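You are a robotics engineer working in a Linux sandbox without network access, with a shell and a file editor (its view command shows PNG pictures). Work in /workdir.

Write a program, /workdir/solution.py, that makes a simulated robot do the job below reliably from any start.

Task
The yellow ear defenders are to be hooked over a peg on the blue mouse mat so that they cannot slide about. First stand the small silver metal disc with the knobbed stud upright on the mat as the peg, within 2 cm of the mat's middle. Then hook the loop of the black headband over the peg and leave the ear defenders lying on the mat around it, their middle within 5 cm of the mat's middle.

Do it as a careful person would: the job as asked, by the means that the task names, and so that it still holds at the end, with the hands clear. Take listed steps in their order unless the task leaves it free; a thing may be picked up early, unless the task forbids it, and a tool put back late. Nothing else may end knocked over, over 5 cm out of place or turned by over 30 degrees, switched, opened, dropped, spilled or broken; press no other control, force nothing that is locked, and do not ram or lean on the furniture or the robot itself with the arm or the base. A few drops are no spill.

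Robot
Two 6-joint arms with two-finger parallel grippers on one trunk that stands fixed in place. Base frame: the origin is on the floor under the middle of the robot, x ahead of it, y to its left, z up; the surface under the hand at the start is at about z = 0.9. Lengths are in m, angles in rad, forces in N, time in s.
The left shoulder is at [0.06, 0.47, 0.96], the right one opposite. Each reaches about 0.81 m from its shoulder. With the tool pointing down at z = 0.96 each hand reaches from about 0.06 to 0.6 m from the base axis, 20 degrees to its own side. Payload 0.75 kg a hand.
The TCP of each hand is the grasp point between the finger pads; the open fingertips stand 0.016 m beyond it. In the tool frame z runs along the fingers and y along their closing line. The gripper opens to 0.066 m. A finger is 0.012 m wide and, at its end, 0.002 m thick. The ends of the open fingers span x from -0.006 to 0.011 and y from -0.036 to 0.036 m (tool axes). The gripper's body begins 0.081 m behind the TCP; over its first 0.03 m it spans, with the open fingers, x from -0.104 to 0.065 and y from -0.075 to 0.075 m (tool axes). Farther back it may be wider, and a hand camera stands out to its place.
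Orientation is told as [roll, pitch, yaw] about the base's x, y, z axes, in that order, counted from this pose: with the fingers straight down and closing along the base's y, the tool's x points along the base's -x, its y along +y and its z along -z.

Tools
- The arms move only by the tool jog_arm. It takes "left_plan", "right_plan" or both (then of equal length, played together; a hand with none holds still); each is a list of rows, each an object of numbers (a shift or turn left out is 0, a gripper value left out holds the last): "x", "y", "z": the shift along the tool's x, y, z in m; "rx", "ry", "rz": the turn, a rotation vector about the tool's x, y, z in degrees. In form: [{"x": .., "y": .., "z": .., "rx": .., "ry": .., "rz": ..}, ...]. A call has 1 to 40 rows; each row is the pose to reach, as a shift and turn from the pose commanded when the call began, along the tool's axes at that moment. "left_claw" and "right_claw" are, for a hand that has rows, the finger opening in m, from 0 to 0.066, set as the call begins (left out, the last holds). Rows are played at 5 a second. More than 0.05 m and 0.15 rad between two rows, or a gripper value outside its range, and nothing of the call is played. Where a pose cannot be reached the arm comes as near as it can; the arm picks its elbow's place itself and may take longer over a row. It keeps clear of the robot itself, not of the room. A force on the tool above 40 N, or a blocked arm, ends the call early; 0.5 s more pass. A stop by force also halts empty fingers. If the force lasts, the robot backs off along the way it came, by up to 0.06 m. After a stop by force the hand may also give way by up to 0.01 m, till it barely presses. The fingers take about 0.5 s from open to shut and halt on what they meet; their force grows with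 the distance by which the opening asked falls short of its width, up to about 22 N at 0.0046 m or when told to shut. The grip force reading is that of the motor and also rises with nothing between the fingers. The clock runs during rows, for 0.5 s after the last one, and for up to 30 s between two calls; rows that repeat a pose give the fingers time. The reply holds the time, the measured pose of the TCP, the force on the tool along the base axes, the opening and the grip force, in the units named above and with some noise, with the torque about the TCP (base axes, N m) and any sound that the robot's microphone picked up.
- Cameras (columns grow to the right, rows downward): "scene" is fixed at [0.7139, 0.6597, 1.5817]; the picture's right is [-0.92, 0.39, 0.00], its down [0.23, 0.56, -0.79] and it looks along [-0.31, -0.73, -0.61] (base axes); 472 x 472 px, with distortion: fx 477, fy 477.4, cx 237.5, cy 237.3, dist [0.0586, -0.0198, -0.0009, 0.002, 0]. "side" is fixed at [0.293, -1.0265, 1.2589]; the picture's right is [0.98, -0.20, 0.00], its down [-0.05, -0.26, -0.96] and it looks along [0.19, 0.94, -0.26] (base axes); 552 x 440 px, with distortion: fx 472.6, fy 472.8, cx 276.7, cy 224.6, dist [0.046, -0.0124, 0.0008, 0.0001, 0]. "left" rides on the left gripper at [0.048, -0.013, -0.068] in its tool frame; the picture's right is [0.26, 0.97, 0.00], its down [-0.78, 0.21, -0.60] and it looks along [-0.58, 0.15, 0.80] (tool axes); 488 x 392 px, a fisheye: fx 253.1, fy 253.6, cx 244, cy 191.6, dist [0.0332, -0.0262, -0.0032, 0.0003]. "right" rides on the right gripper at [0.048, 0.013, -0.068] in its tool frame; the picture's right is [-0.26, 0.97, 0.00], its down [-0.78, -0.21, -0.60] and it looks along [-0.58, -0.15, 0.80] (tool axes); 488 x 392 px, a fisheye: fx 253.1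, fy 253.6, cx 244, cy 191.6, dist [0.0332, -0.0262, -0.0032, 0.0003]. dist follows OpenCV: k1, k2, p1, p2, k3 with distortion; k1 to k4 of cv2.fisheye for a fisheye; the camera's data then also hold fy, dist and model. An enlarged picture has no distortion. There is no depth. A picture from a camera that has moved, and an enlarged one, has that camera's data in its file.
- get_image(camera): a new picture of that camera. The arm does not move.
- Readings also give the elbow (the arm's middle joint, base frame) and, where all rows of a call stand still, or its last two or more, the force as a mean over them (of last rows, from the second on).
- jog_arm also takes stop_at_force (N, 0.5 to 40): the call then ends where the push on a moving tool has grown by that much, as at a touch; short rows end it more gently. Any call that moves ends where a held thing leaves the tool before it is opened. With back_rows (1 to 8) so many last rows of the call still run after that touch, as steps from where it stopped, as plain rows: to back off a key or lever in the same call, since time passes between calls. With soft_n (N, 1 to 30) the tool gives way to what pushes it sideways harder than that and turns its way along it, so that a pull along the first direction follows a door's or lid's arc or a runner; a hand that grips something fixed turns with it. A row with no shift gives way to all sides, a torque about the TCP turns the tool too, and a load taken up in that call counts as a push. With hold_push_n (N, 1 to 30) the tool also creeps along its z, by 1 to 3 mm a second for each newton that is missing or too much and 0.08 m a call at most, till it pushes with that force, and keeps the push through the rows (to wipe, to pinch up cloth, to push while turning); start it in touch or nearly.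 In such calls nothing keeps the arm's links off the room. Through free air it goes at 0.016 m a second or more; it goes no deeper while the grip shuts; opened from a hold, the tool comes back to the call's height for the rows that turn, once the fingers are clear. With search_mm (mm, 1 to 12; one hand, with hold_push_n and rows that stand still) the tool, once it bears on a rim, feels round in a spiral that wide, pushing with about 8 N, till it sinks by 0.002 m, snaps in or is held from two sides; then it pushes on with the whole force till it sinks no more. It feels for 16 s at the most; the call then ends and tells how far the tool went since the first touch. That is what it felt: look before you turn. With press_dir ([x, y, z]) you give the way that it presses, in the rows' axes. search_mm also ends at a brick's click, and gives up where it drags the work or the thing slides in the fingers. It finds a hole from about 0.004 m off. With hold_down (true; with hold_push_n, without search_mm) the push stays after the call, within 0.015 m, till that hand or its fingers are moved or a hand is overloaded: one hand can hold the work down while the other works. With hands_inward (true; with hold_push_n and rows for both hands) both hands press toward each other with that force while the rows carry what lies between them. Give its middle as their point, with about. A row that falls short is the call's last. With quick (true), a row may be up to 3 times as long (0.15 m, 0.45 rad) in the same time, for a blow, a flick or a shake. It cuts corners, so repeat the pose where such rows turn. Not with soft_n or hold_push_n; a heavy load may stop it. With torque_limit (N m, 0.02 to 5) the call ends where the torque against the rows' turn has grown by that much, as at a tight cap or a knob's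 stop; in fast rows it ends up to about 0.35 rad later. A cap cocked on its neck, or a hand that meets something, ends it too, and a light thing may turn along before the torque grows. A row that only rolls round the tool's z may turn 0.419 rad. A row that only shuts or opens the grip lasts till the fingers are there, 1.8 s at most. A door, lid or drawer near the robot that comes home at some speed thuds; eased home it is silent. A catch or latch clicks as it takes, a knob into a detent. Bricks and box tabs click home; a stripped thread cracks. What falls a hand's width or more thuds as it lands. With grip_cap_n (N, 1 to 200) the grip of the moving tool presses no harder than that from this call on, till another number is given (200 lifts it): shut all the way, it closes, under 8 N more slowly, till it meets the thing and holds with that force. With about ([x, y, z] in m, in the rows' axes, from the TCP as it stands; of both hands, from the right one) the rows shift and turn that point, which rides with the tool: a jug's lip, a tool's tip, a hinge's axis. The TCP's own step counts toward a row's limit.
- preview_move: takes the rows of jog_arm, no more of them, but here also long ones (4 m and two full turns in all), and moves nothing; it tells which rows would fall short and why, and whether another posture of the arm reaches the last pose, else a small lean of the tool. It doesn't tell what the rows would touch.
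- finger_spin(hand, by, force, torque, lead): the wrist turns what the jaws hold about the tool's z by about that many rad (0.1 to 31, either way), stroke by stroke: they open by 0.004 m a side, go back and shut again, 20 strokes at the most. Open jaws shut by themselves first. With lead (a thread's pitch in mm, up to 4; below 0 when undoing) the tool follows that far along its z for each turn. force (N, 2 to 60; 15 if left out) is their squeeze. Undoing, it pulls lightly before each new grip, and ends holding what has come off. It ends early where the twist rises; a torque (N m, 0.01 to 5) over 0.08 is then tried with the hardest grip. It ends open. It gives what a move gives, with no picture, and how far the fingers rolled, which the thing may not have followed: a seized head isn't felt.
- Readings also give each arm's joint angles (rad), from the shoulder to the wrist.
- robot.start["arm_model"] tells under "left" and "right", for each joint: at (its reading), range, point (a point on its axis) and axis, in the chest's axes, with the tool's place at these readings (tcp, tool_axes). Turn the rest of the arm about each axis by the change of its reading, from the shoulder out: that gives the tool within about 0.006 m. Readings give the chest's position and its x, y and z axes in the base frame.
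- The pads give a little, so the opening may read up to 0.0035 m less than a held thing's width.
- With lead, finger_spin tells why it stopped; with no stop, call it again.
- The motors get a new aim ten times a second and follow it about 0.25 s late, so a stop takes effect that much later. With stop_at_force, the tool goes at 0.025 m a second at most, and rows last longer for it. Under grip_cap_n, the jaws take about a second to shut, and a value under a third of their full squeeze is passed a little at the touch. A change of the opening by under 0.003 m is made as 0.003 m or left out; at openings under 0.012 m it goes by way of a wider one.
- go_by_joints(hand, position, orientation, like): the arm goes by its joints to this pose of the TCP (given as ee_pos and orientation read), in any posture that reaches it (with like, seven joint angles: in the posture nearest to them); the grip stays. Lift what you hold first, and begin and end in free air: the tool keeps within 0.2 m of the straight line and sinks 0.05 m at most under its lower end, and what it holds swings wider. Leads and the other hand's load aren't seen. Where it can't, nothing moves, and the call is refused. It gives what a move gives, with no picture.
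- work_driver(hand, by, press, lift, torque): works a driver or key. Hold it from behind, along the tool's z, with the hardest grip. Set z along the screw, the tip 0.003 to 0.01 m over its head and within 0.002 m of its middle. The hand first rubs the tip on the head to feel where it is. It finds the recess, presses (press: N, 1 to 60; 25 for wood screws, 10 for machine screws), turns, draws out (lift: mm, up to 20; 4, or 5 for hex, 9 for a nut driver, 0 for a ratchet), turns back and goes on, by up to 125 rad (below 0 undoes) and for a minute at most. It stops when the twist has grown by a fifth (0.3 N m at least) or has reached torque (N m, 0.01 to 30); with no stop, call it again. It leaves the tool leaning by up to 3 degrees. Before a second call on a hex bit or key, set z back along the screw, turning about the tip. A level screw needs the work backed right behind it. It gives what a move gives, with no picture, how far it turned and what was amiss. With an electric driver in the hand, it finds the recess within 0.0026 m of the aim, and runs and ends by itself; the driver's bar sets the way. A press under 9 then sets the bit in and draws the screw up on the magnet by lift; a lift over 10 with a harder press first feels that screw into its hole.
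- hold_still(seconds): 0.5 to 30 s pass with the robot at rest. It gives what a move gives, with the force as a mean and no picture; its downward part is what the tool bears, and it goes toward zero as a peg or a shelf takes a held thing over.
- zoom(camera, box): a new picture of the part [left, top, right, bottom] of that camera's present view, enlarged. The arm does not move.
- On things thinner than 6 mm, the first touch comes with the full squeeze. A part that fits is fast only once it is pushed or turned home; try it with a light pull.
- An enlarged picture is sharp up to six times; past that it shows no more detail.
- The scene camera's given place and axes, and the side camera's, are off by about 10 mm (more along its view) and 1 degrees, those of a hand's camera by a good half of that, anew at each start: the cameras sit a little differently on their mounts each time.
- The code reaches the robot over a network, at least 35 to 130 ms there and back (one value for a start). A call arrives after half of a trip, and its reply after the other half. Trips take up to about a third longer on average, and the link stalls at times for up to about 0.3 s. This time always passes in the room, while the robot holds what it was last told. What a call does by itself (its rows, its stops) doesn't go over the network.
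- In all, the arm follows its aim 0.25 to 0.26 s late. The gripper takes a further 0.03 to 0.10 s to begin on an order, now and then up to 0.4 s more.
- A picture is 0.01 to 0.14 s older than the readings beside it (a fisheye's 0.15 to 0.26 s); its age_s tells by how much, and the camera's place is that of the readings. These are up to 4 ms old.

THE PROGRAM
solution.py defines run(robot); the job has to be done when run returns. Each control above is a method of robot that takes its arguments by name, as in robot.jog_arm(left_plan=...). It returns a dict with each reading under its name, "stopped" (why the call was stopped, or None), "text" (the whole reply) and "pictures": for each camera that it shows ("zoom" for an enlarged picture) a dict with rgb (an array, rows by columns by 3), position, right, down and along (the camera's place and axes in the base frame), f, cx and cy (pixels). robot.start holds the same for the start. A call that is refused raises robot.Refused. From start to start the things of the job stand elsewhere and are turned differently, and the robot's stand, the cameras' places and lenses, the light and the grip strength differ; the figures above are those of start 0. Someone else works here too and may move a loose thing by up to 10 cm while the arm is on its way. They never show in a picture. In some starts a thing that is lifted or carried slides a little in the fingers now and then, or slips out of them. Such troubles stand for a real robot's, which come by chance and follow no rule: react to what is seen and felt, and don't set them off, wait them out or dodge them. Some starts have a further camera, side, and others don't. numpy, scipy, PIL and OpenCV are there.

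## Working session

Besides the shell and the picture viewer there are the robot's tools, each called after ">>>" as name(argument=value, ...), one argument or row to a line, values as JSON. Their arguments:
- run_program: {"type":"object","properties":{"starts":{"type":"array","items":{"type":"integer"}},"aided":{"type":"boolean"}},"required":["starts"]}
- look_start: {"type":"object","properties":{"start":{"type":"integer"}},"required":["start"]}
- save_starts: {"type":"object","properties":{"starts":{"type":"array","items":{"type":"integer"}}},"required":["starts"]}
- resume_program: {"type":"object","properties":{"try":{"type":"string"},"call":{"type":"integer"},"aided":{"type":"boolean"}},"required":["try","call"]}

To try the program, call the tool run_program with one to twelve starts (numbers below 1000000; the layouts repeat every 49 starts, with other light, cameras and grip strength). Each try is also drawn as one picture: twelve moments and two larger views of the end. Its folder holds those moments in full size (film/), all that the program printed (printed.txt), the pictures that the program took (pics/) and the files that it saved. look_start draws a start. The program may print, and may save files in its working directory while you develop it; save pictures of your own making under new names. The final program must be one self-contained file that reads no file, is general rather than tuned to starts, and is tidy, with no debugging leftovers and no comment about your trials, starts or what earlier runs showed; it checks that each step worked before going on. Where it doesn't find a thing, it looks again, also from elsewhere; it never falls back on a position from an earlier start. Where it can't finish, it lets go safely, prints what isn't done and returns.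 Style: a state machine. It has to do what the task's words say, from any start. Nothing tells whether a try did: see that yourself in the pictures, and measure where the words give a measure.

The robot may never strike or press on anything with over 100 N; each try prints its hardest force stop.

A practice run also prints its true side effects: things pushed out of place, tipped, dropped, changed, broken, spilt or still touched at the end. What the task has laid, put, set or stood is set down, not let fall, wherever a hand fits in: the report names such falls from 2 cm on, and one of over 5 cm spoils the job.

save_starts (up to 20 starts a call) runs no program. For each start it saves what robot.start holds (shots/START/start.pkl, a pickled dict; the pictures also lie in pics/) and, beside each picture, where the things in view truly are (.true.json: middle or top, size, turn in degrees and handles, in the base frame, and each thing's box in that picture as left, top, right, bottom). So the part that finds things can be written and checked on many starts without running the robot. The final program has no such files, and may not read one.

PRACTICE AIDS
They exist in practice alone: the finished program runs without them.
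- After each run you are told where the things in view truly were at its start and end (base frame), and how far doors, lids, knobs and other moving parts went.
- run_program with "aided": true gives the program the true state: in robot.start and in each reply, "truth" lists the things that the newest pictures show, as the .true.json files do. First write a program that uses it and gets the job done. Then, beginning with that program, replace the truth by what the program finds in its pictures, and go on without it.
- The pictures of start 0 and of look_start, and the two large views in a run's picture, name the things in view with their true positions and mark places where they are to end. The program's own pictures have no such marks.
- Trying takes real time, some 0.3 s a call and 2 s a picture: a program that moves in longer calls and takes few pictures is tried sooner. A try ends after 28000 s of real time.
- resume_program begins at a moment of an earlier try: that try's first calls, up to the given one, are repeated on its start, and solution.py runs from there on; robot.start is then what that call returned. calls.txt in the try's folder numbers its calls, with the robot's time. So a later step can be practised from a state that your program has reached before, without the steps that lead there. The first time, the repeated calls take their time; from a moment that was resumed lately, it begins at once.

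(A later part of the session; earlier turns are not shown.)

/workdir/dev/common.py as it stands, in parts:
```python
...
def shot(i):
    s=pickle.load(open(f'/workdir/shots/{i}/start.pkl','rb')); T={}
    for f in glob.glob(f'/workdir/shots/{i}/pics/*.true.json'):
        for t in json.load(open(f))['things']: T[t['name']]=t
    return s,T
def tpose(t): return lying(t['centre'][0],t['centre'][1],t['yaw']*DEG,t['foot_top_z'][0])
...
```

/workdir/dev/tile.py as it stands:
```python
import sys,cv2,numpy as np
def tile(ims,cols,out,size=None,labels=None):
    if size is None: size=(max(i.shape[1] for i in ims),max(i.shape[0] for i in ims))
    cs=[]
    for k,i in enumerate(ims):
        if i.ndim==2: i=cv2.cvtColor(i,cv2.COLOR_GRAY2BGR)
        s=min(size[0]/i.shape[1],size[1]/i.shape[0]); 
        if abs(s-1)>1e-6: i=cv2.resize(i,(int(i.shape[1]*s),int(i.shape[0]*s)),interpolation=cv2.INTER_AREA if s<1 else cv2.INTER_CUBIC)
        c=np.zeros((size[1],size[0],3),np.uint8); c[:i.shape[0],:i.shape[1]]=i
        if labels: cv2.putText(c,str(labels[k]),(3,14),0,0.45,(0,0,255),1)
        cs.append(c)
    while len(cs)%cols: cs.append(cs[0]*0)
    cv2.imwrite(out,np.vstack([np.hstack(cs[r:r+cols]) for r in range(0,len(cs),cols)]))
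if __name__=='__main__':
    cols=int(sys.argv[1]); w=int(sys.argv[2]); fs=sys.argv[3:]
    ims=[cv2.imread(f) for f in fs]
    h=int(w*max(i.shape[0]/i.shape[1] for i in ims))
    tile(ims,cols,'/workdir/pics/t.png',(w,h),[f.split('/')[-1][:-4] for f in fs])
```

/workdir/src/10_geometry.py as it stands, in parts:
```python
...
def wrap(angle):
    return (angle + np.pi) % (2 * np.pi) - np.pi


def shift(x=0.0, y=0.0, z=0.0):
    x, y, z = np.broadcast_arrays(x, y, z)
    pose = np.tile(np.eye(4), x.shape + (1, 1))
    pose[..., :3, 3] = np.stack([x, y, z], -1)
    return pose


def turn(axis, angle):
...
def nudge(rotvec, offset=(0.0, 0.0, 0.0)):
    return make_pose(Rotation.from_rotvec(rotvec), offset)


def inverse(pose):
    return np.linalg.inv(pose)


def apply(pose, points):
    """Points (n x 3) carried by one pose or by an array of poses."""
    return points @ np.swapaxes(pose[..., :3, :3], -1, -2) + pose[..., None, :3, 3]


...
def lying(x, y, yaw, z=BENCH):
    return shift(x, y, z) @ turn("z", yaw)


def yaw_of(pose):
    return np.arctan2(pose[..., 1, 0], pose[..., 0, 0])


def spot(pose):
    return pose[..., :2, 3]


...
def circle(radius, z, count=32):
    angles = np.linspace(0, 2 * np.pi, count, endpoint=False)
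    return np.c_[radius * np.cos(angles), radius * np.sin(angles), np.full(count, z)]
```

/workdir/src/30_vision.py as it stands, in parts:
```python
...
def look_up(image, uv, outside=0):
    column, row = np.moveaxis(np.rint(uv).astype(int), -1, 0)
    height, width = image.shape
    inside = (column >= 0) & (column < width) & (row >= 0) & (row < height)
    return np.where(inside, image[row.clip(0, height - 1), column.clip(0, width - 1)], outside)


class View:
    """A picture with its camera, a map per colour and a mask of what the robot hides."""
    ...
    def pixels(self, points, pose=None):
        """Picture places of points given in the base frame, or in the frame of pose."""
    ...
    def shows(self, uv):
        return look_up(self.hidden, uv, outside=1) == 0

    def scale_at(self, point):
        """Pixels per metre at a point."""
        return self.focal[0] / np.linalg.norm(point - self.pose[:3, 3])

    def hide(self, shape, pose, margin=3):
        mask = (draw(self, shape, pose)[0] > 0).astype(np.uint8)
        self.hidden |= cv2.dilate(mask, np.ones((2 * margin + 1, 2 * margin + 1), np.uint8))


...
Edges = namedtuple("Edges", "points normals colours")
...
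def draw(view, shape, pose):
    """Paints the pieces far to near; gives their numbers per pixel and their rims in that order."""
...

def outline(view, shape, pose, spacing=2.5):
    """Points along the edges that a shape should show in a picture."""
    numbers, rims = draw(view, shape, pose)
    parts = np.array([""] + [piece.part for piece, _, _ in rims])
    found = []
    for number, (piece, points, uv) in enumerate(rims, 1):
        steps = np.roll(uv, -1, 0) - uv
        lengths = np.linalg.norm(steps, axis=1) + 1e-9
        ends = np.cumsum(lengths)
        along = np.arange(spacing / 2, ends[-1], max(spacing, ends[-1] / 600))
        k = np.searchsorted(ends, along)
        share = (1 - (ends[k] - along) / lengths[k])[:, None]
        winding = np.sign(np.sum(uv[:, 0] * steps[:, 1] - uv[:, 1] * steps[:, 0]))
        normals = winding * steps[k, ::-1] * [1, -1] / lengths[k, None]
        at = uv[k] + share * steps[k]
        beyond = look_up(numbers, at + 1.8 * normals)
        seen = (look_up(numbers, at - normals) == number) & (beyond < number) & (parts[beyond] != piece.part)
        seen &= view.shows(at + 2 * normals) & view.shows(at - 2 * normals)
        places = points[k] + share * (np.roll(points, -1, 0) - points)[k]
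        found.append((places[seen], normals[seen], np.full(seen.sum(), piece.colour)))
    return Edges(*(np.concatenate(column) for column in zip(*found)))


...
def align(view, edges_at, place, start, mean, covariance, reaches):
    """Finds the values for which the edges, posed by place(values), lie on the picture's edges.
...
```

View /workdir/pics/t.png

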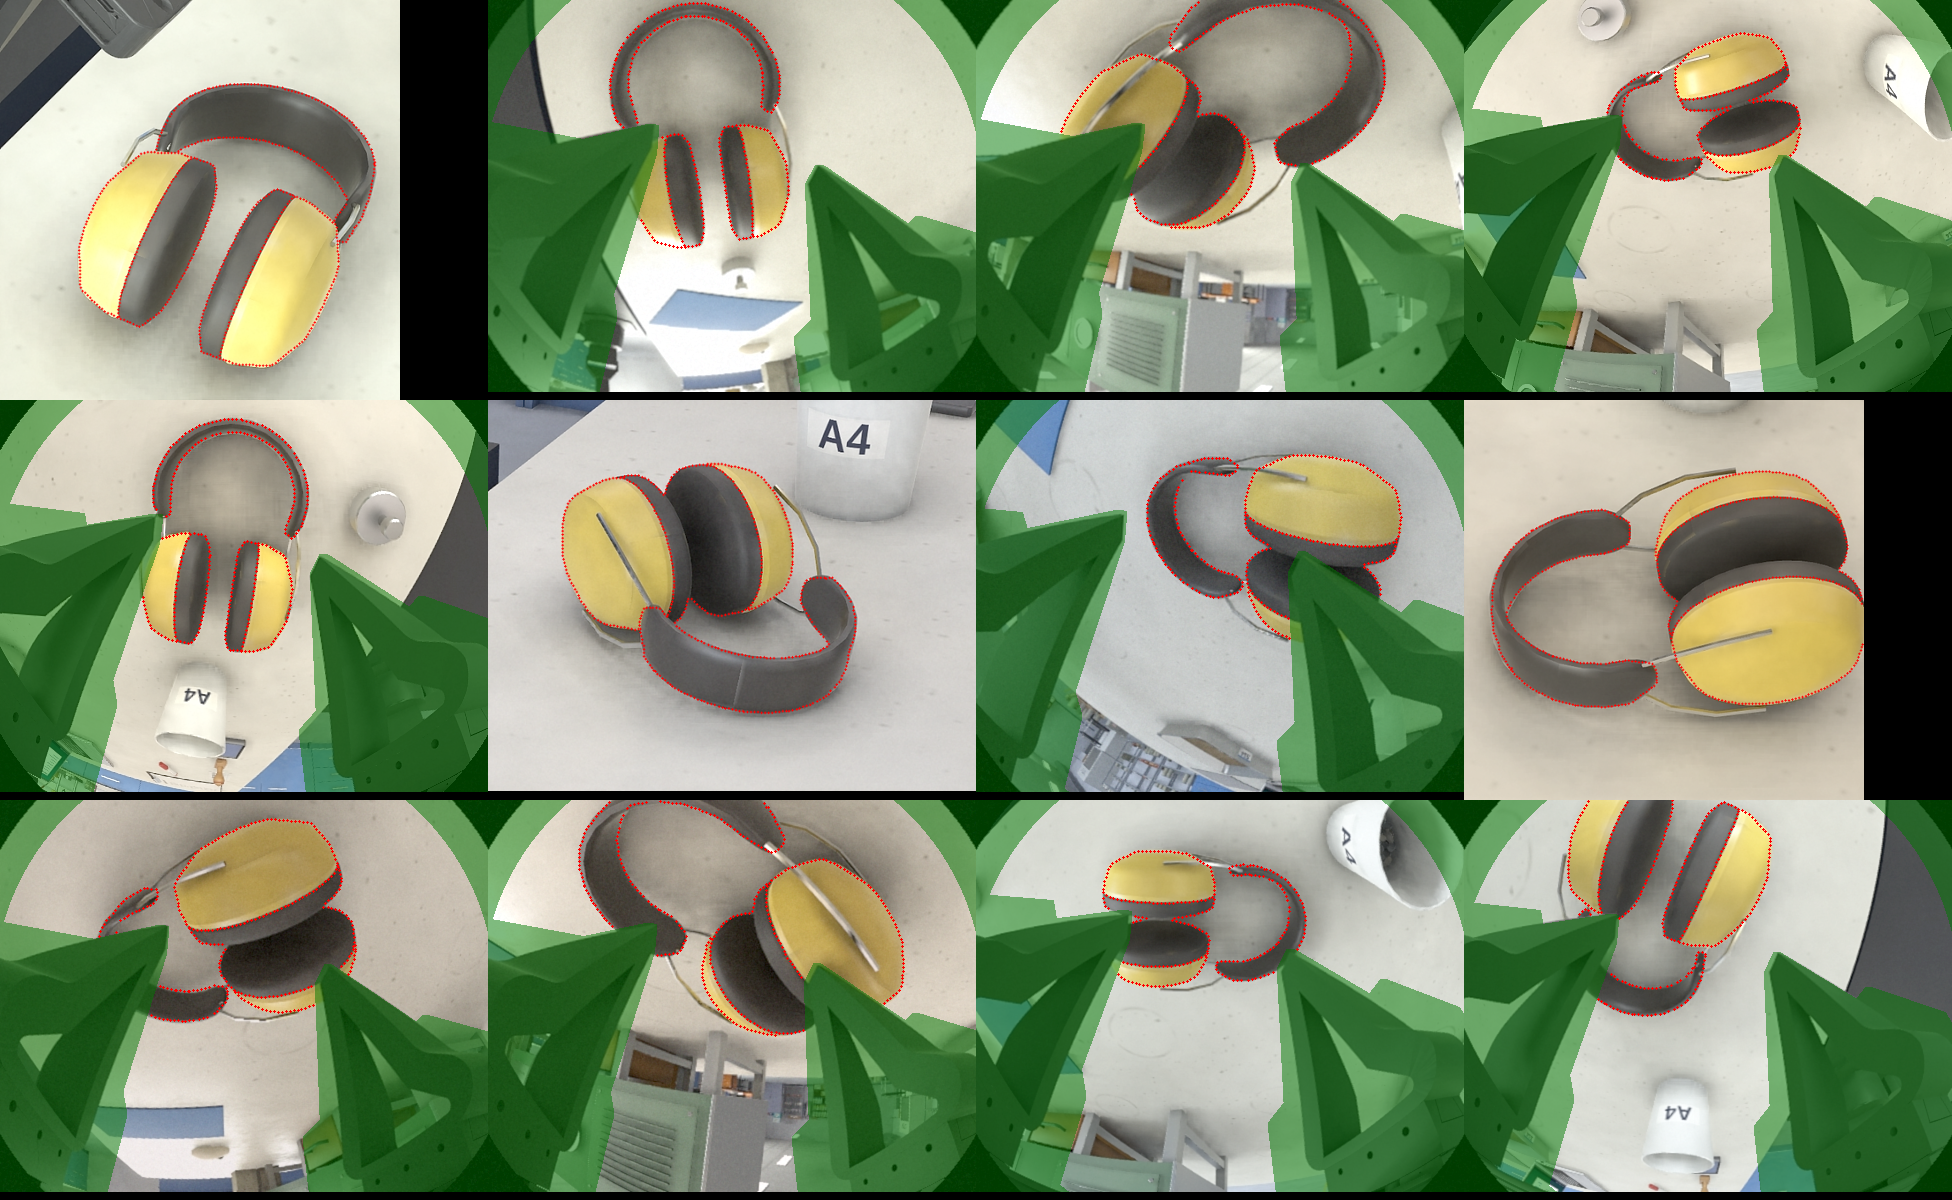

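```bash
cd /workdir && cat > src/20_models.py <<'E'
# ---------------------------------------------------------------- shapes (lists of convex pieces)

YELLOW, BLUE, BLACK, PLAIN = range(4)
Piece = namedtuple("Piece", "points colour part anchor flat")

MAT_HALF = np.array([0.15, 0.10])
MAT_THICKNESS = 0.004
PEG_RADIUS, PEG_HEIGHT, DISC_HEIGHT = 0.025, 0.044, 0.02
BEAKER_RADIUS, BEAKER_HEIGHT = 0.045, 0.11
BAND_RADIUS, BAND_END = 0.0545, 112 * DEG
# The ear defenders' frame lies on the bench under their middle, with y toward the band's crown.
# They rest on the cups and on the band's edge, so the band's own frame is pitched.
BAND_FRAME = shift(0, 0, 0.0327) @ turn("x", -10.2 * DEG) @ shift(0, 0.0372, 0)


def solid(points, colour, part, anchor=None, flat=False):
    points = np.asarray(points, float)
    return Piece(points, colour, part, points.mean(0) if anchor is None else np.asarray(anchor), flat)


def box(xs, ys, zs):
    return np.array([[x, y, z] for x in xs for y in ys for z in zs])


def mat_shape():
    corners = MAT_HALF * [[1, 1], [-1, 1], [-1, -1], [1, -1]]
    border = np.vstack([np.linspace(corners[k - 1], corners[k], 30, endpoint=False) for k in range(4)])
    return [solid(np.c_[border, np.full(len(border), z)], BLUE, "mat", flat=True) for z in (0, MAT_THICKNESS)]


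def peg_shape():
    def drum(part, order, *rings):
        return solid(np.vstack([circle(*ring) for ring in rings]), PLAIN, part, (0, 0, 0.005 * order))

    return [drum("disc", 0, (PEG_RADIUS, 0.0005), (PEG_RADIUS, DISC_HEIGHT - 0.001)),
            drum("face", 1, (PEG_RADIUS - 0.0008, DISC_HEIGHT)),
            drum("neck", 2, (0.005, DISC_HEIGHT), (0.005, 0.034)),
            drum("knob", 3, (0.009, 0.0345), (0.009, PEG_HEIGHT - 0.001)),
            drum("top", 4, (0.0083, PEG_HEIGHT))]


def beaker_shape():
    rim = circle(BEAKER_RADIUS, BEAKER_HEIGHT)
    return [solid(np.vstack([circle(0.04, 0), rim]), PLAIN, "wall", (0, 0, 0)),
            solid(rim, PLAIN, "mouth", (0, 0, 0.005))]


def ears_shape():
    pieces = []
    oval = circle(1.0, 0.0, 28)[:, :2] * [0.05, 0.0406]
    cups = BAND_FRAME @ shift(0, -0.0838, 0)
    cushion = [(0.0127, 0.82), (0.0176, 1.0), (0.0277, 1.0)]
    shell = [(0.0277, 1.0), (0.0364, 0.984), (0.0517, 0.863), (0.0612, 0.467)]
    for side in (-1, 1):
        for rings, colour, part, anchor in ((cushion, BLACK, "black", 0.02), (shell, YELLOW, f"shell{side}", 0.0354)):
            points = np.vstack([np.c_[np.full(len(oval), side * x), oval * size] for x, size in rings])
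            pieces.append(solid(apply(cups, points), colour, part, apply(cups, np.array([[side * anchor, 0, 0]]))[0]))
    section = np.array([(side * depth, height) for side in (-1, 1)
                        for depth, height in ((0.0018, -0.0164), (0.0035, -0.008), (0.0035, 0.008), (0.0018, 0.0164))])
    slices = []
    for angle in np.linspace(-BAND_END, BAND_END, 17):
        taper = 0.45 if np.isclose(abs(angle), BAND_END) else 1.0
        radius = BAND_RADIUS + section[:, 0]
        slices.append(np.c_[0.985 * radius * np.sin(angle), 1.005 * radius * np.cos(angle), taper * section[:, 1]])
    for pair in zip(slices, slices[1:]):
        pieces.append(solid(apply(BAND_FRAME, np.vstack(pair)), BLACK, "black"))
    return pieces


def finger_shape(opening):
    tip = np.vstack([box((-0.0023, 0.0073), (0, 0.002), (0.0183,)),
                     [[0.019, 0, -0.03], [0.018, 0.026, -0.033], [-0.021, 0, -0.035], [-0.01, 0.03, -0.035]]])
    knuckle = np.vstack([box((-0.021, 0.024), (0, 0.033), (-0.035,)), box((-0.033, 0.026), (0, 0.035), (-0.066,))])
    return [solid((points + [0, opening / 2, 0]) * [1, side, 1], BLACK, "hand")
            for side in (-1, 1) for points in (tip, knuckle)]


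MAT, PEG, BEAKER, EARS = mat_shape(), peg_shape(), beaker_shape(), ears_shape()
# In the tool frame: the gripper's body, and the brackets that stand out from it.
HAND_BOXES = [((-0.035, 0.035), (-0.075, 0.075), (-0.115, -0.075)),
              ((-0.04, 0.04), (-0.04, 0.04), (-0.2, -0.115)),
              ((0.035, 0.065), (-0.03, 0.03), (-0.1, -0.06)),
              ((-0.104, -0.035), (-0.03, 0.03), (-0.15, -0.085))]
# The fingertips' outline as the hand's camera sees it: x, distance from the pad, z.
TIP_LINES = np.array([[[0.0142, 0.0187, -0.018], [0.0073, 0.002, 0.0183]],
                      [[0.0073, 0.0, 0.0183], [-0.0023, 0.0, 0.0183]],
                      [[-0.0023, 0.0, 0.0183], [-0.0153, 0.0036, -0.018]]])


E
cat > src/40_search.py <<'E'
# ---------------------------------------------------------------- finding things without a first guess

WORK_AREA = ((0.18, 0.86), (-0.55, 0.7))


def bench_grid(step, area=WORK_AREA):
    (x0, x1), (y0, y1) = area
    xs, ys = np.meshgrid(np.arange(x0, x1, step), np.arange(y0, y1, step), indexing="ij")
    return np.stack([xs, ys, np.full(xs.shape, BENCH)], -1)


def colour_patches(view, colour, height, least, step=0.005):
    """The patches of a colour on a level plane, largest first, each as its points."""
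    grid = bench_grid(step) + [0, 0, height]
    uv = view.pixels(grid)
    mask = ((look_up(view.maps[colour], uv) > 0.6) & view.shows(uv)).astype(np.uint8)
    mask = cv2.morphologyEx(mask, cv2.MORPH_OPEN, np.ones((2, 2), np.uint8))
    count, labels = cv2.connectedComponents(cv2.dilate(mask, np.ones((13, 13), np.uint8)) if colour == YELLOW else mask)
    patches = [grid[(labels == k) & (mask > 0)][:, :2] for k in range(1, count)]
    return sorted((p for p in patches if len(p) * step ** 2 > least), key=len, reverse=True)


def guess_mat(view):
    """Poses at which a blue patch of about the mat's size lies."""
    guesses = []
    for patch in colour_patches(view, BLUE, MAT_THICKNESS, 0.015)[:4]:
        middle, sides, angle = cv2.minAreaRect(patch.astype(np.float32))
        for quarter in (0, 1):
            slack = MAT_HALF - np.roll(sides, quarter) / 2
            if slack.min() < -0.025:
                continue
            ways = [(0,) if s < 0.012 else (-s, s) for s in slack]
            base = lying(*middle, (angle + 90 * quarter) * DEG)
            guesses += [base @ shift(dx, dy) for dx in ways[0] for dy in ways[1]]
    return guesses


def paint(view, shape, pose):
    """Which colour each pixel should have; -1 beside the shape."""
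    numbers, rims = draw(view, shape, pose)
    return np.array([-1] + [piece.colour for piece, _, _ in rims], np.int8)[numbers]


def guess_ears(view):
    """The poses at which the ear defenders best explain a yellow patch and the black next to it."""
    guesses = []
    for patch in colour_patches(view, YELLOW, 0.05, 0.001)[:2]:
        middle = np.r_[patch.mean(0), BENCH + 0.05]
        around = view.pixels(np.vstack([middle + circle(0.2, z) for z in (-0.05, 0.04)]))
        low = np.clip(around.min(0), 0, np.array(view.size[::-1]) - 2).astype(int)
        window = np.s_[low[1]:max(int(around[:, 1].max()), low[1] + 2), low[0]:max(int(around[:, 0].max()), low[0] + 2)]
        shown = view.hidden[window] == 0
        merits = {YELLOW: (2.0 * view.maps[YELLOW][window] - 0.8) * shown,
                  BLACK: (view.maps[BLACK][window] - 0.6) * shown}
        span = max(2, int(0.045 * view.scale_at(middle)))
        level = view.pixels(middle + [[0.01, 0, 0], [0, 0.01, 0]]) - view.pixels(middle)
        for yaw in np.arange(0, 360, 15) * DEG:
            pose = lying(*middle[:2], yaw) @ shift(0, 0.045)
            colours = paint(view, EARS, pose)[window]
            total = sum(cv2.matchTemplate(np.pad(merit.astype(np.float32), span), (colours == colour).astype(np.float32),
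                                          cv2.TM_CCORR) for colour, merit in merits.items())
            _, merit, _, corner = cv2.minMaxLoc(total)
            move = 0.01 * np.linalg.solve(level.T, np.array(corner, float) - span)
            guesses.append((merit, shift(*move) @ pose))
    return [pose for _, pose in sorted(guesses, key=lambda guess: -guess[0])[:4]]


def guess_round(view, shape, area, floor, count):
    """The places in an area where the edges of an upright round shape are best met."""
    step = max(0.003, 1.6 / view.scale_at(np.r_[np.mean(area, axis=1), BENCH]))
    grid = bench_grid(step, area)
    grid[..., 2] = floor(grid)
    blur = cv2.GaussianBlur(view.maps[PLAIN], (0, 0), 0.8)
    slope = [cv2.Sobel(blur, cv2.CV_32F, *order) / 8 for order in ((1, 0), (0, 1))]
    merits = np.zeros(grid.shape[:2], np.float32)
    eye = view.pose[:3, 3]
    block = max(4, int(0.12 * (eye[2] - BENCH) / step))
    for i in range(0, grid.shape[0], block):
        for j in range(0, grid.shape[1], block):
            places = grid[i:i + block, j:j + block]
            middle = places.mean((0, 1))
            if not view.shows(view.pixels(places + [0, 0, 0.02])).any():
                continue
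            edges = outline(view, shape, shift(*middle), max(2.0, 0.008 * view.scale_at(middle)), masked=False)
            if len(edges.points) < 12:
                continue
            uv = view.pixels(places[..., None, :] + edges.points)
            du, dv = (look_up(part, uv) for part in slope)
            across = np.abs(du * edges.normals[:, 0] + dv * edges.normals[:, 1])
            along = np.abs(du * edges.normals[:, 1] - dv * edges.normals[:, 0])
            seen = view.shows(uv)
            met = np.clip((across - 1.5 * along) / (across + along + 0.012), -0.3, 1.0) * seen
            merits[i:i + block, j:j + block] = met.sum(-1) / np.maximum(seen.sum(-1), 0.6 * len(edges.points))
    peaks = (merits == cv2.dilate(merits, np.ones((9, 9), np.uint8))) & (merits > 0.12)
    order = np.argsort(-merits[peaks])[:count]
    return [shift(*place) for place in grid[peaks][order]]


def find_mount(view, tool, opening):
    """The hand camera's true pose in the tool frame, from where it sees the two fingertips."""
    shares = np.linspace(0.12, 0.88, 12)[:, None, None]
    lines = (TIP_LINES[:, 0] + shares * (TIP_LINES[:, 1] - TIP_LINES[:, 0]) + [0, opening / 2, 0]).reshape(-1, 3)
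    onward = np.tile(TIP_LINES[:, 1] - TIP_LINES[:, 0], (len(shares), 1)) * 0.01
    sides = np.repeat([-1, 1], len(lines))[:, None]
    mirror = np.c_[np.ones(len(sides)), sides, np.ones(len(sides))]
    points, onward = np.tile(lines, (2, 1)) * mirror, np.tile(onward, (2, 1)) * mirror
    heading = view.pixels(points + onward, tool) - view.pixels(points, tool)
    normals = sides * heading[:, ::-1] * [-1, 1] / np.linalg.norm(heading, axis=1, keepdims=True)
    edges = Edges(points, normals, np.full(len(points), BLACK))
    told = inverse(tool) @ view.pose

    def place(values):
        return view.pose @ nudge(values[:3], values[3:]) @ inverse(told)

    aside = np.arange(-0.016, 0.0161, 0.001)
    moves = np.stack(np.meshgrid(aside, aside, np.arange(-0.027, 0.03, 0.003)), -1).reshape(-1, 3)
    uv = view.pixels(points[::2] + (moves @ told[:3, :3].T)[:, None], tool)
    light = view.maps[PLAIN]
    contrast = np.clip(look_up(light, uv + 3 * normals[::2]) - look_up(light, uv - 3 * normals[::2]), -0.3, 1.0)
    spread = np.diag([0.007] * 3 + [0.005, 0.005, 0.009]) ** 2
    fit = align(view, lambda pose: edges, place, np.r_[0, 0, 0, moves[contrast.mean(1).argmax()]],
                np.zeros(6), spread, (5, 4, 3, 3))
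    return told @ inverse(nudge(fit.values[:3], fit.values[3:])), fit.score


def fit_lying(view, shape, guess, pivot, doubt, reaches):
    """Fits a thing that lies level, together with the camera's errors in aim (about pivot) and height.

    doubt is the covariance of x, y, yaw, the three errors in aim and the one in height.
    Gives the thing's pose, the correction of the camera's pose and the fit.
    """
    def thing(values):
        return shift(*values[:2]) @ guess @ turn("z", values[2])

    def correction(values):
        return nudge(values[3:6], pivot + [0, 0, values[6]]) @ shift(*-pivot)

    fit = align(view, lambda pose: outline(view, shape, pose), lambda values: inverse(correction(values)) @ thing(values),
                np.zeros(7), np.zeros(7), doubt, reaches)
    return thing(fit.values), correction(fit.values), fit


E
python3 - <<'E'
s=open('/workdir/src/30_vision.py').read()
s=s.replace("def outline(view, shape, pose, spacing=2.5):","def outline(view, shape, pose, spacing=2.5, masked=True):")
s=s.replace("        seen &= view.shows(at + 2 * normals) & view.shows(at - 2 * normals)\n","        if masked:\n            seen &= view.shows(at + 2 * normals) & view.shows(at - 2 * normals)\n")
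open('/workdir/src/30_vision.py','w').write(s)
E
cat > dev/t_fixed.py <<'E'
from common import *
def doubt(xy,yaw,aim,h): return np.diag([xy,xy,yaw,aim,aim,aim,h])**2
flat=lambda g:BENCH
for i in range(int(sys.argv[1]),int(sys.argv[2])):
    s,T=shot(i)
    for cam in('scene','side'):
        t0=time.time(); v=View(s['pictures'][cam]); out=f'{i:2d}{cam[:2]}'
        def err(p,n,sym=360): 
            t=tpose(T[n]); return '%3d %3d %3d'%(*((spot(p)-spot(t))*1000),wrap((yaw_of(p)-yaw_of(t))*360/sym)*sym/360/DEG)
        fs=sorted([fit_lying(v,MAT,g,v.pose[:3,3],doubt(0.03,0.1,0.012,0.012),(14,10,6,4,3,3)) for g in guess_mat(v)],key=lambda f:-f[2].score)
        if fs:
            p,c,f=fs[0]; out+=f' mat {err(p,"mouse mat",180)} s{f.score:.2f}/{fs[1][2].score if len(fs)>1 else 0:.2f}'
            if f.score>0.6: v.pose=c@v.pose
            matp=p
        else: out+=' mat none'
        t1=time.time()
        fs=sorted([fit_lying(v,EARS,g,v.pose[:3,3],doubt(0.03,0.3,0.002,0.005),(7,5,4,3,3)) for g in guess_ears(v)],key=lambda f:-f[2].score)
        if fs:
            p,c,f=fs[0]; out+=f' | ear {err(p,"ear defenders")} s{f.score:.2f} n{f.count}'; v.hide(EARS,p,2)
        else: out+=' | ear none'
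        t2=time.time()
        for sh,n in((PEG,'pull-off dolly'),(BEAKER,'gravel cup')):
            fs=sorted([fit_lying(v,sh,g,v.pose[:3,3],doubt(0.01,0.001,0.001,0.003),(3,2,2))+(k,) for k,g in enumerate(guess_round(v,sh,WORK_AREA,flat,8))],key=lambda f:-f[2].score)
            fs=[f for f in fs if f[2].count>15]
            ok=[k for k,f in enumerate(fs) if n in T and gap(f[0],tpose(T[n]))<0.06]; bad=[f for k,f in enumerate(fs) if k not in ok]
            out+=f' | {n[:4]} '+(f'{err(fs[ok[0]][0],n)[:7]} s{fs[ok[0]][2].score:.2f} r{fs[ok[0]][3]}' if ok else '      none      ')+(f' bad{bad[0][2].score:.2f}' if bad else '')
        print(out,'| %.1f %.1f %.1f'%(t1-t0,t2-t1,time.time()-t2),flush=True)
E
python3 dev/t_fixed.py 0 10 > /tmp/a.txt & python3 dev/t_fixed.py 10 20 > /tmp/b.txt; wait; cat /tmp/a.txt /tmp/b.txt
```

```text
 0sc mat  -9  -9   0 s0.96/0.00 | ear  -7 -11   0 s0.92 n230 | pull  -7  -5 s0.92 r0 bad0.75 | grav       none       bad0.72 | 0.0 0.4 1.5
 0si mat   5  20   0 s0.93/0.00 | ear 336 -498  91 s0.14 n93 | pull  -3  25 s0.90 r0 bad0.57 | grav       none       bad0.47 | 0.1 0.5 1.8
 1sc mat   8 -17   0 s0.83/0.00 | ear   6 -17   0 s0.98 n159 | pull   7 -17 s0.90 r3 bad0.76 | grav  11 -16 s0.63 r0 bad0.59 | 0.0 0.2 0.7
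 1si mat  17  -3   0 s0.99/0.00 | ear  16   2   0 s0.87 n191 | pull  12  -1 s0.84 r0 bad0.61 | grav  23  10 s0.83 r0 bad0.51 | 0.0 0.4 1.6
 2sc mat   6   0   0 s0.96/0.00 | ear   3  -4   0 s0.95 n232 | pull   5  -1 s0.87 r2 bad0.58 | grav       none       bad0.38 | 0.0 0.3 0.8
 2si mat -11 -17   0 s0.93/0.00 | ear -14 -11  -1 s0.74 n191 | pull -15 -15 s0.91 r0 bad0.61 | grav -17  -8 s0.77 r2 bad0.81 | 0.0 0.3 0.8
 3sc mat  -3  11  -1 s0.92/0.00 | ear   5   9  -1 s0.94 n281 | pull   3  14 s0.83 r1 bad0.81 | grav       none       bad0.67 | 0.0 0.3 0.7
 3si mat  -9 -19   0 s0.98/0.00 | ear  -4  -5   0 s0.68 n331 | pull  -8  -7 s0.95 r0 bad0.56 | grav       none       bad0.63 | 0.0 0.3 1.4
 4sc mat   9 -19  -1 s0.71/0.00 | ear  16 -17   0 s0.86 n140 | pull  12 -16 s0.87 r0 bad0.55 | grav       none       bad0.64 | 0.0 0.2 0.7
 4si mat  -7 -17   0 s0.96/0.00 | ear  -4  -1   0 s0.77 n236 | pull -12 -10 s0.84 r0 bad0.56 | grav       none       bad0.78 | 0.0 0.3 1.2
 5sc mat  16  24   0 s1.00/0.00 | ear  20  29   0 s0.89 n87 | pull  13   6 s0.56 r1 bad0.54 | grav       none       bad0.69 | 0.0 0.4 0.7
 5si mat   8 -21   0 s1.00/0.00 | ear   8 -10   0 s0.80 n320 | pull   5 -13 s0.85 r0 bad0.80 | grav       none       bad0.37 | 0.0 0.3 1.4
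 6sc mat  -6  12   0 s1.00/0.00 | ear  -8  18   0 s0.99 n149 | pull  -9  16 s0.94 r1 bad0.49 | grav -10  24 s0.59 r0 bad0.64 | 0.0 0.3 0.8
 6si mat  -1 -24   0 s0.98/0.00 | ear  -2 -11   0 s0.81 n262 | pull  -1 -10 s0.87 r0 bad0.51 | grav       none       bad0.46 | 0.0 0.3 1.0
 7sc mat   4   2   0 s1.00/0.00 | ear   0   9   0 s0.99 n141 | pull   2   4 s0.89 r0 bad0.59 | grav  -1  10 s0.55 r0 bad0.45 | 0.0 0.2 0.8
 7si mat  17 -27   1 s1.00/0.00 | ear   9 -11   0 s0.84 n262 | pull  12 -16 s0.92 r0 bad0.52 | grav       none       bad0.51 | 0.0 0.3 1.1
 8sc mat -19 -13   0 s0.95/0.38 | ear -10 -14   0 s0.97 n152 | pull -14  -9 s0.91 r0 bad0.61 | grav  -4 -11 s0.68 r0 bad0.65 | 0.1 0.2 0.8
 8si mat  -3 -34   1 s0.85/0.48 | ear  -1 -23   0 s0.68 n221 | pull  -5 -26 s0.81 r0 bad0.61 | grav  -1 -14 s0.70 r0 bad0.44 | 0.1 0.3 2.0
 9sc mat -15  -3   0 s0.93/0.00 | ear -12  -4   0 s0.97 n267 | pull -16  -1 s0.88 r0 bad0.60 | grav -13  -2 s0.68 r0 bad0.60 | 0.0 0.3 1.2
 9si mat   9   3   0 s1.00/0.32 | ear   8  13  -1 s0.90 n126 | pull   6   6 s0.87 r0 bad0.41 | grav   8  38 s0.72 r0 bad0.64 | 0.1 0.3 2.1
10sc mat   7 -13   0 s1.00/0.00 | ear   2 -14   0 s0.94 n199 | pull   4 -18 s0.86 r0 bad0.53 | grav   5 -10 s0.68 r0 bad0.69 | 0.0 0.4 1.3
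10si mat  -6 -28   0 s0.64/0.44 | ear -11 -23   0 s0.91 n192 | pull -13 -34 s0.85 r1 bad0.56 | grav  -9 -19 s0.80 r0 bad0.48 | 0.1 0.4 1.6
11sc mat   3  15  -1 s0.93/0.53 | ear   7  22   0 s0.97 n207 | pull   2  22 s0.84 r0 bad0.69 | grav   8  30 s0.69 r0 bad0.46 | 0.1 0.4 1.4
11si mat   0 -30   0 s0.96/0.44 | ear  -3  -3   0 s0.48 n292 | pull -12 -26 s0.95 r0 bad0.43 | grav   5 -51 s0.33 r3 bad0.46 | 0.1 0.3 1.2
12sc mat  -2  13   0 s1.00/0.00 | ear  -7  20   0 s0.96 n162 | pull  -5  16 s0.80 r0 bad0.45 | grav  -8  23 s0.79 r0 bad0.73 | 0.0 0.2 0.9
12si mat none | ear  -8  -1   0 s0.85 n151 | pull  -7   4 s0.91 r0 bad0.44 | grav  -8   1 s0.73 r0 bad0.57 | 0.0 0.3 1.5
13sc mat   9 -18   0 s0.86/0.00 | ear   9 -24   0 s0.88 n205 | pull   8 -19 s0.84 r1 bad0.63 | grav   5 -15 s0.52 r0 bad0.56 | 0.0 0.3 1.0
13si mat  -7   2   0 s0.98/0.00 | ear  -6  11   0 s0.98 n179 | pull  -9   9 s0.92 r0 bad0.55 | grav  -9  22 s0.54 r0 bad0.63 | 0.0 0.4 1.2
14sc mat   1  -2   0 s1.00/0.00 | ear  -2  -2   1 s0.95 n309 | pull  -1  -4 s0.83 r0 bad0.61 | grav       none       bad0.45 | 0.0 0.3 0.9
14si mat none | ear -48 -99 -178 s0.77 n146 | pull -21 -17 s0.86 r0 bad0.62 | grav -17 -12 s0.78 r0 bad0.45 | 0.0 0.4 2.0
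15sc mat  11 -13   0 s0.96/0.00 | ear   4 -15   0 s0.95 n199 | pull   9 -13 s0.91 r1 bad0.67 | grav   0 -14 s0.73 r0 bad0.51 | 0.0 0.3 1.1
15si mat  27  13   0 s0.67/0.67 | ear  15  16   0 s0.87 n165 | pull  17  15 s0.92 r0 bad0.80 | grav       none       bad0.85 | 0.0 0.5 2.5
16sc mat  -9 -23   0 s0.99/0.00 | ear  -6 -20   0 s0.95 n274 | pull -12 -22 s0.86 r0 bad0.65 | grav  -3 -15 s0.44 r2 bad0.38 | 0.0 0.4 1.0
16si mat  -1  12   0 s1.00/0.00 | ear  -3  10   1 s0.95 n148 | pull  -3  10 s0.92 r0 bad0.60 | grav  -3  53 s0.68 r5 bad0.59 | 0.0 0.3 2.2
17sc mat   3  18   0 s1.00/0.00 | ear   5  24   0 s0.98 n180 | pull   2  24 s0.95 r0 bad0.64 | grav       none       bad0.72 | 0.0 0.2 1.1
17si mat   6 -28   0 s1.00/1.00 | ear   4 -13   0 s0.78 n310 | pull   3 -19 s0.82 r0 bad0.73 | grav       none       bad0.51 | 0.1 0.5 1.9
18sc mat  -6  -7   0 s0.99/0.00 | ear  -8  -7   0 s0.95 n252 | pull  -7  -6 s0.86 r0 bad0.73 | grav       none       bad0.40 | 0.0 0.4 1.1
18si mat   0   8   0 s0.99/0.31 | ear   0  17   0 s0.85 n188 | pull  -1  11 s0.85 r0 bad0.54 | grav   1  41 s0.76 r0 bad0.52 | 0.1 0.4 2.1
19sc mat -14  -8   0 s0.95/0.00 | ear -13  -8   0 s0.92 n228 | pull -17 -10 s0.91 r0 bad0.54 | grav -14  -8 s0.71 r0 bad0.63 | 0.0 0.4 1.5
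19si mat -29 -14   0 s0.83/0.00 | ear -31 -10   0 s0.91 n141 | pull -42 -18 s0.86 r3 bad0.78 | grav -34  -9 s0.65 r1 bad0.58 | 0.0 0.4 1.6
```

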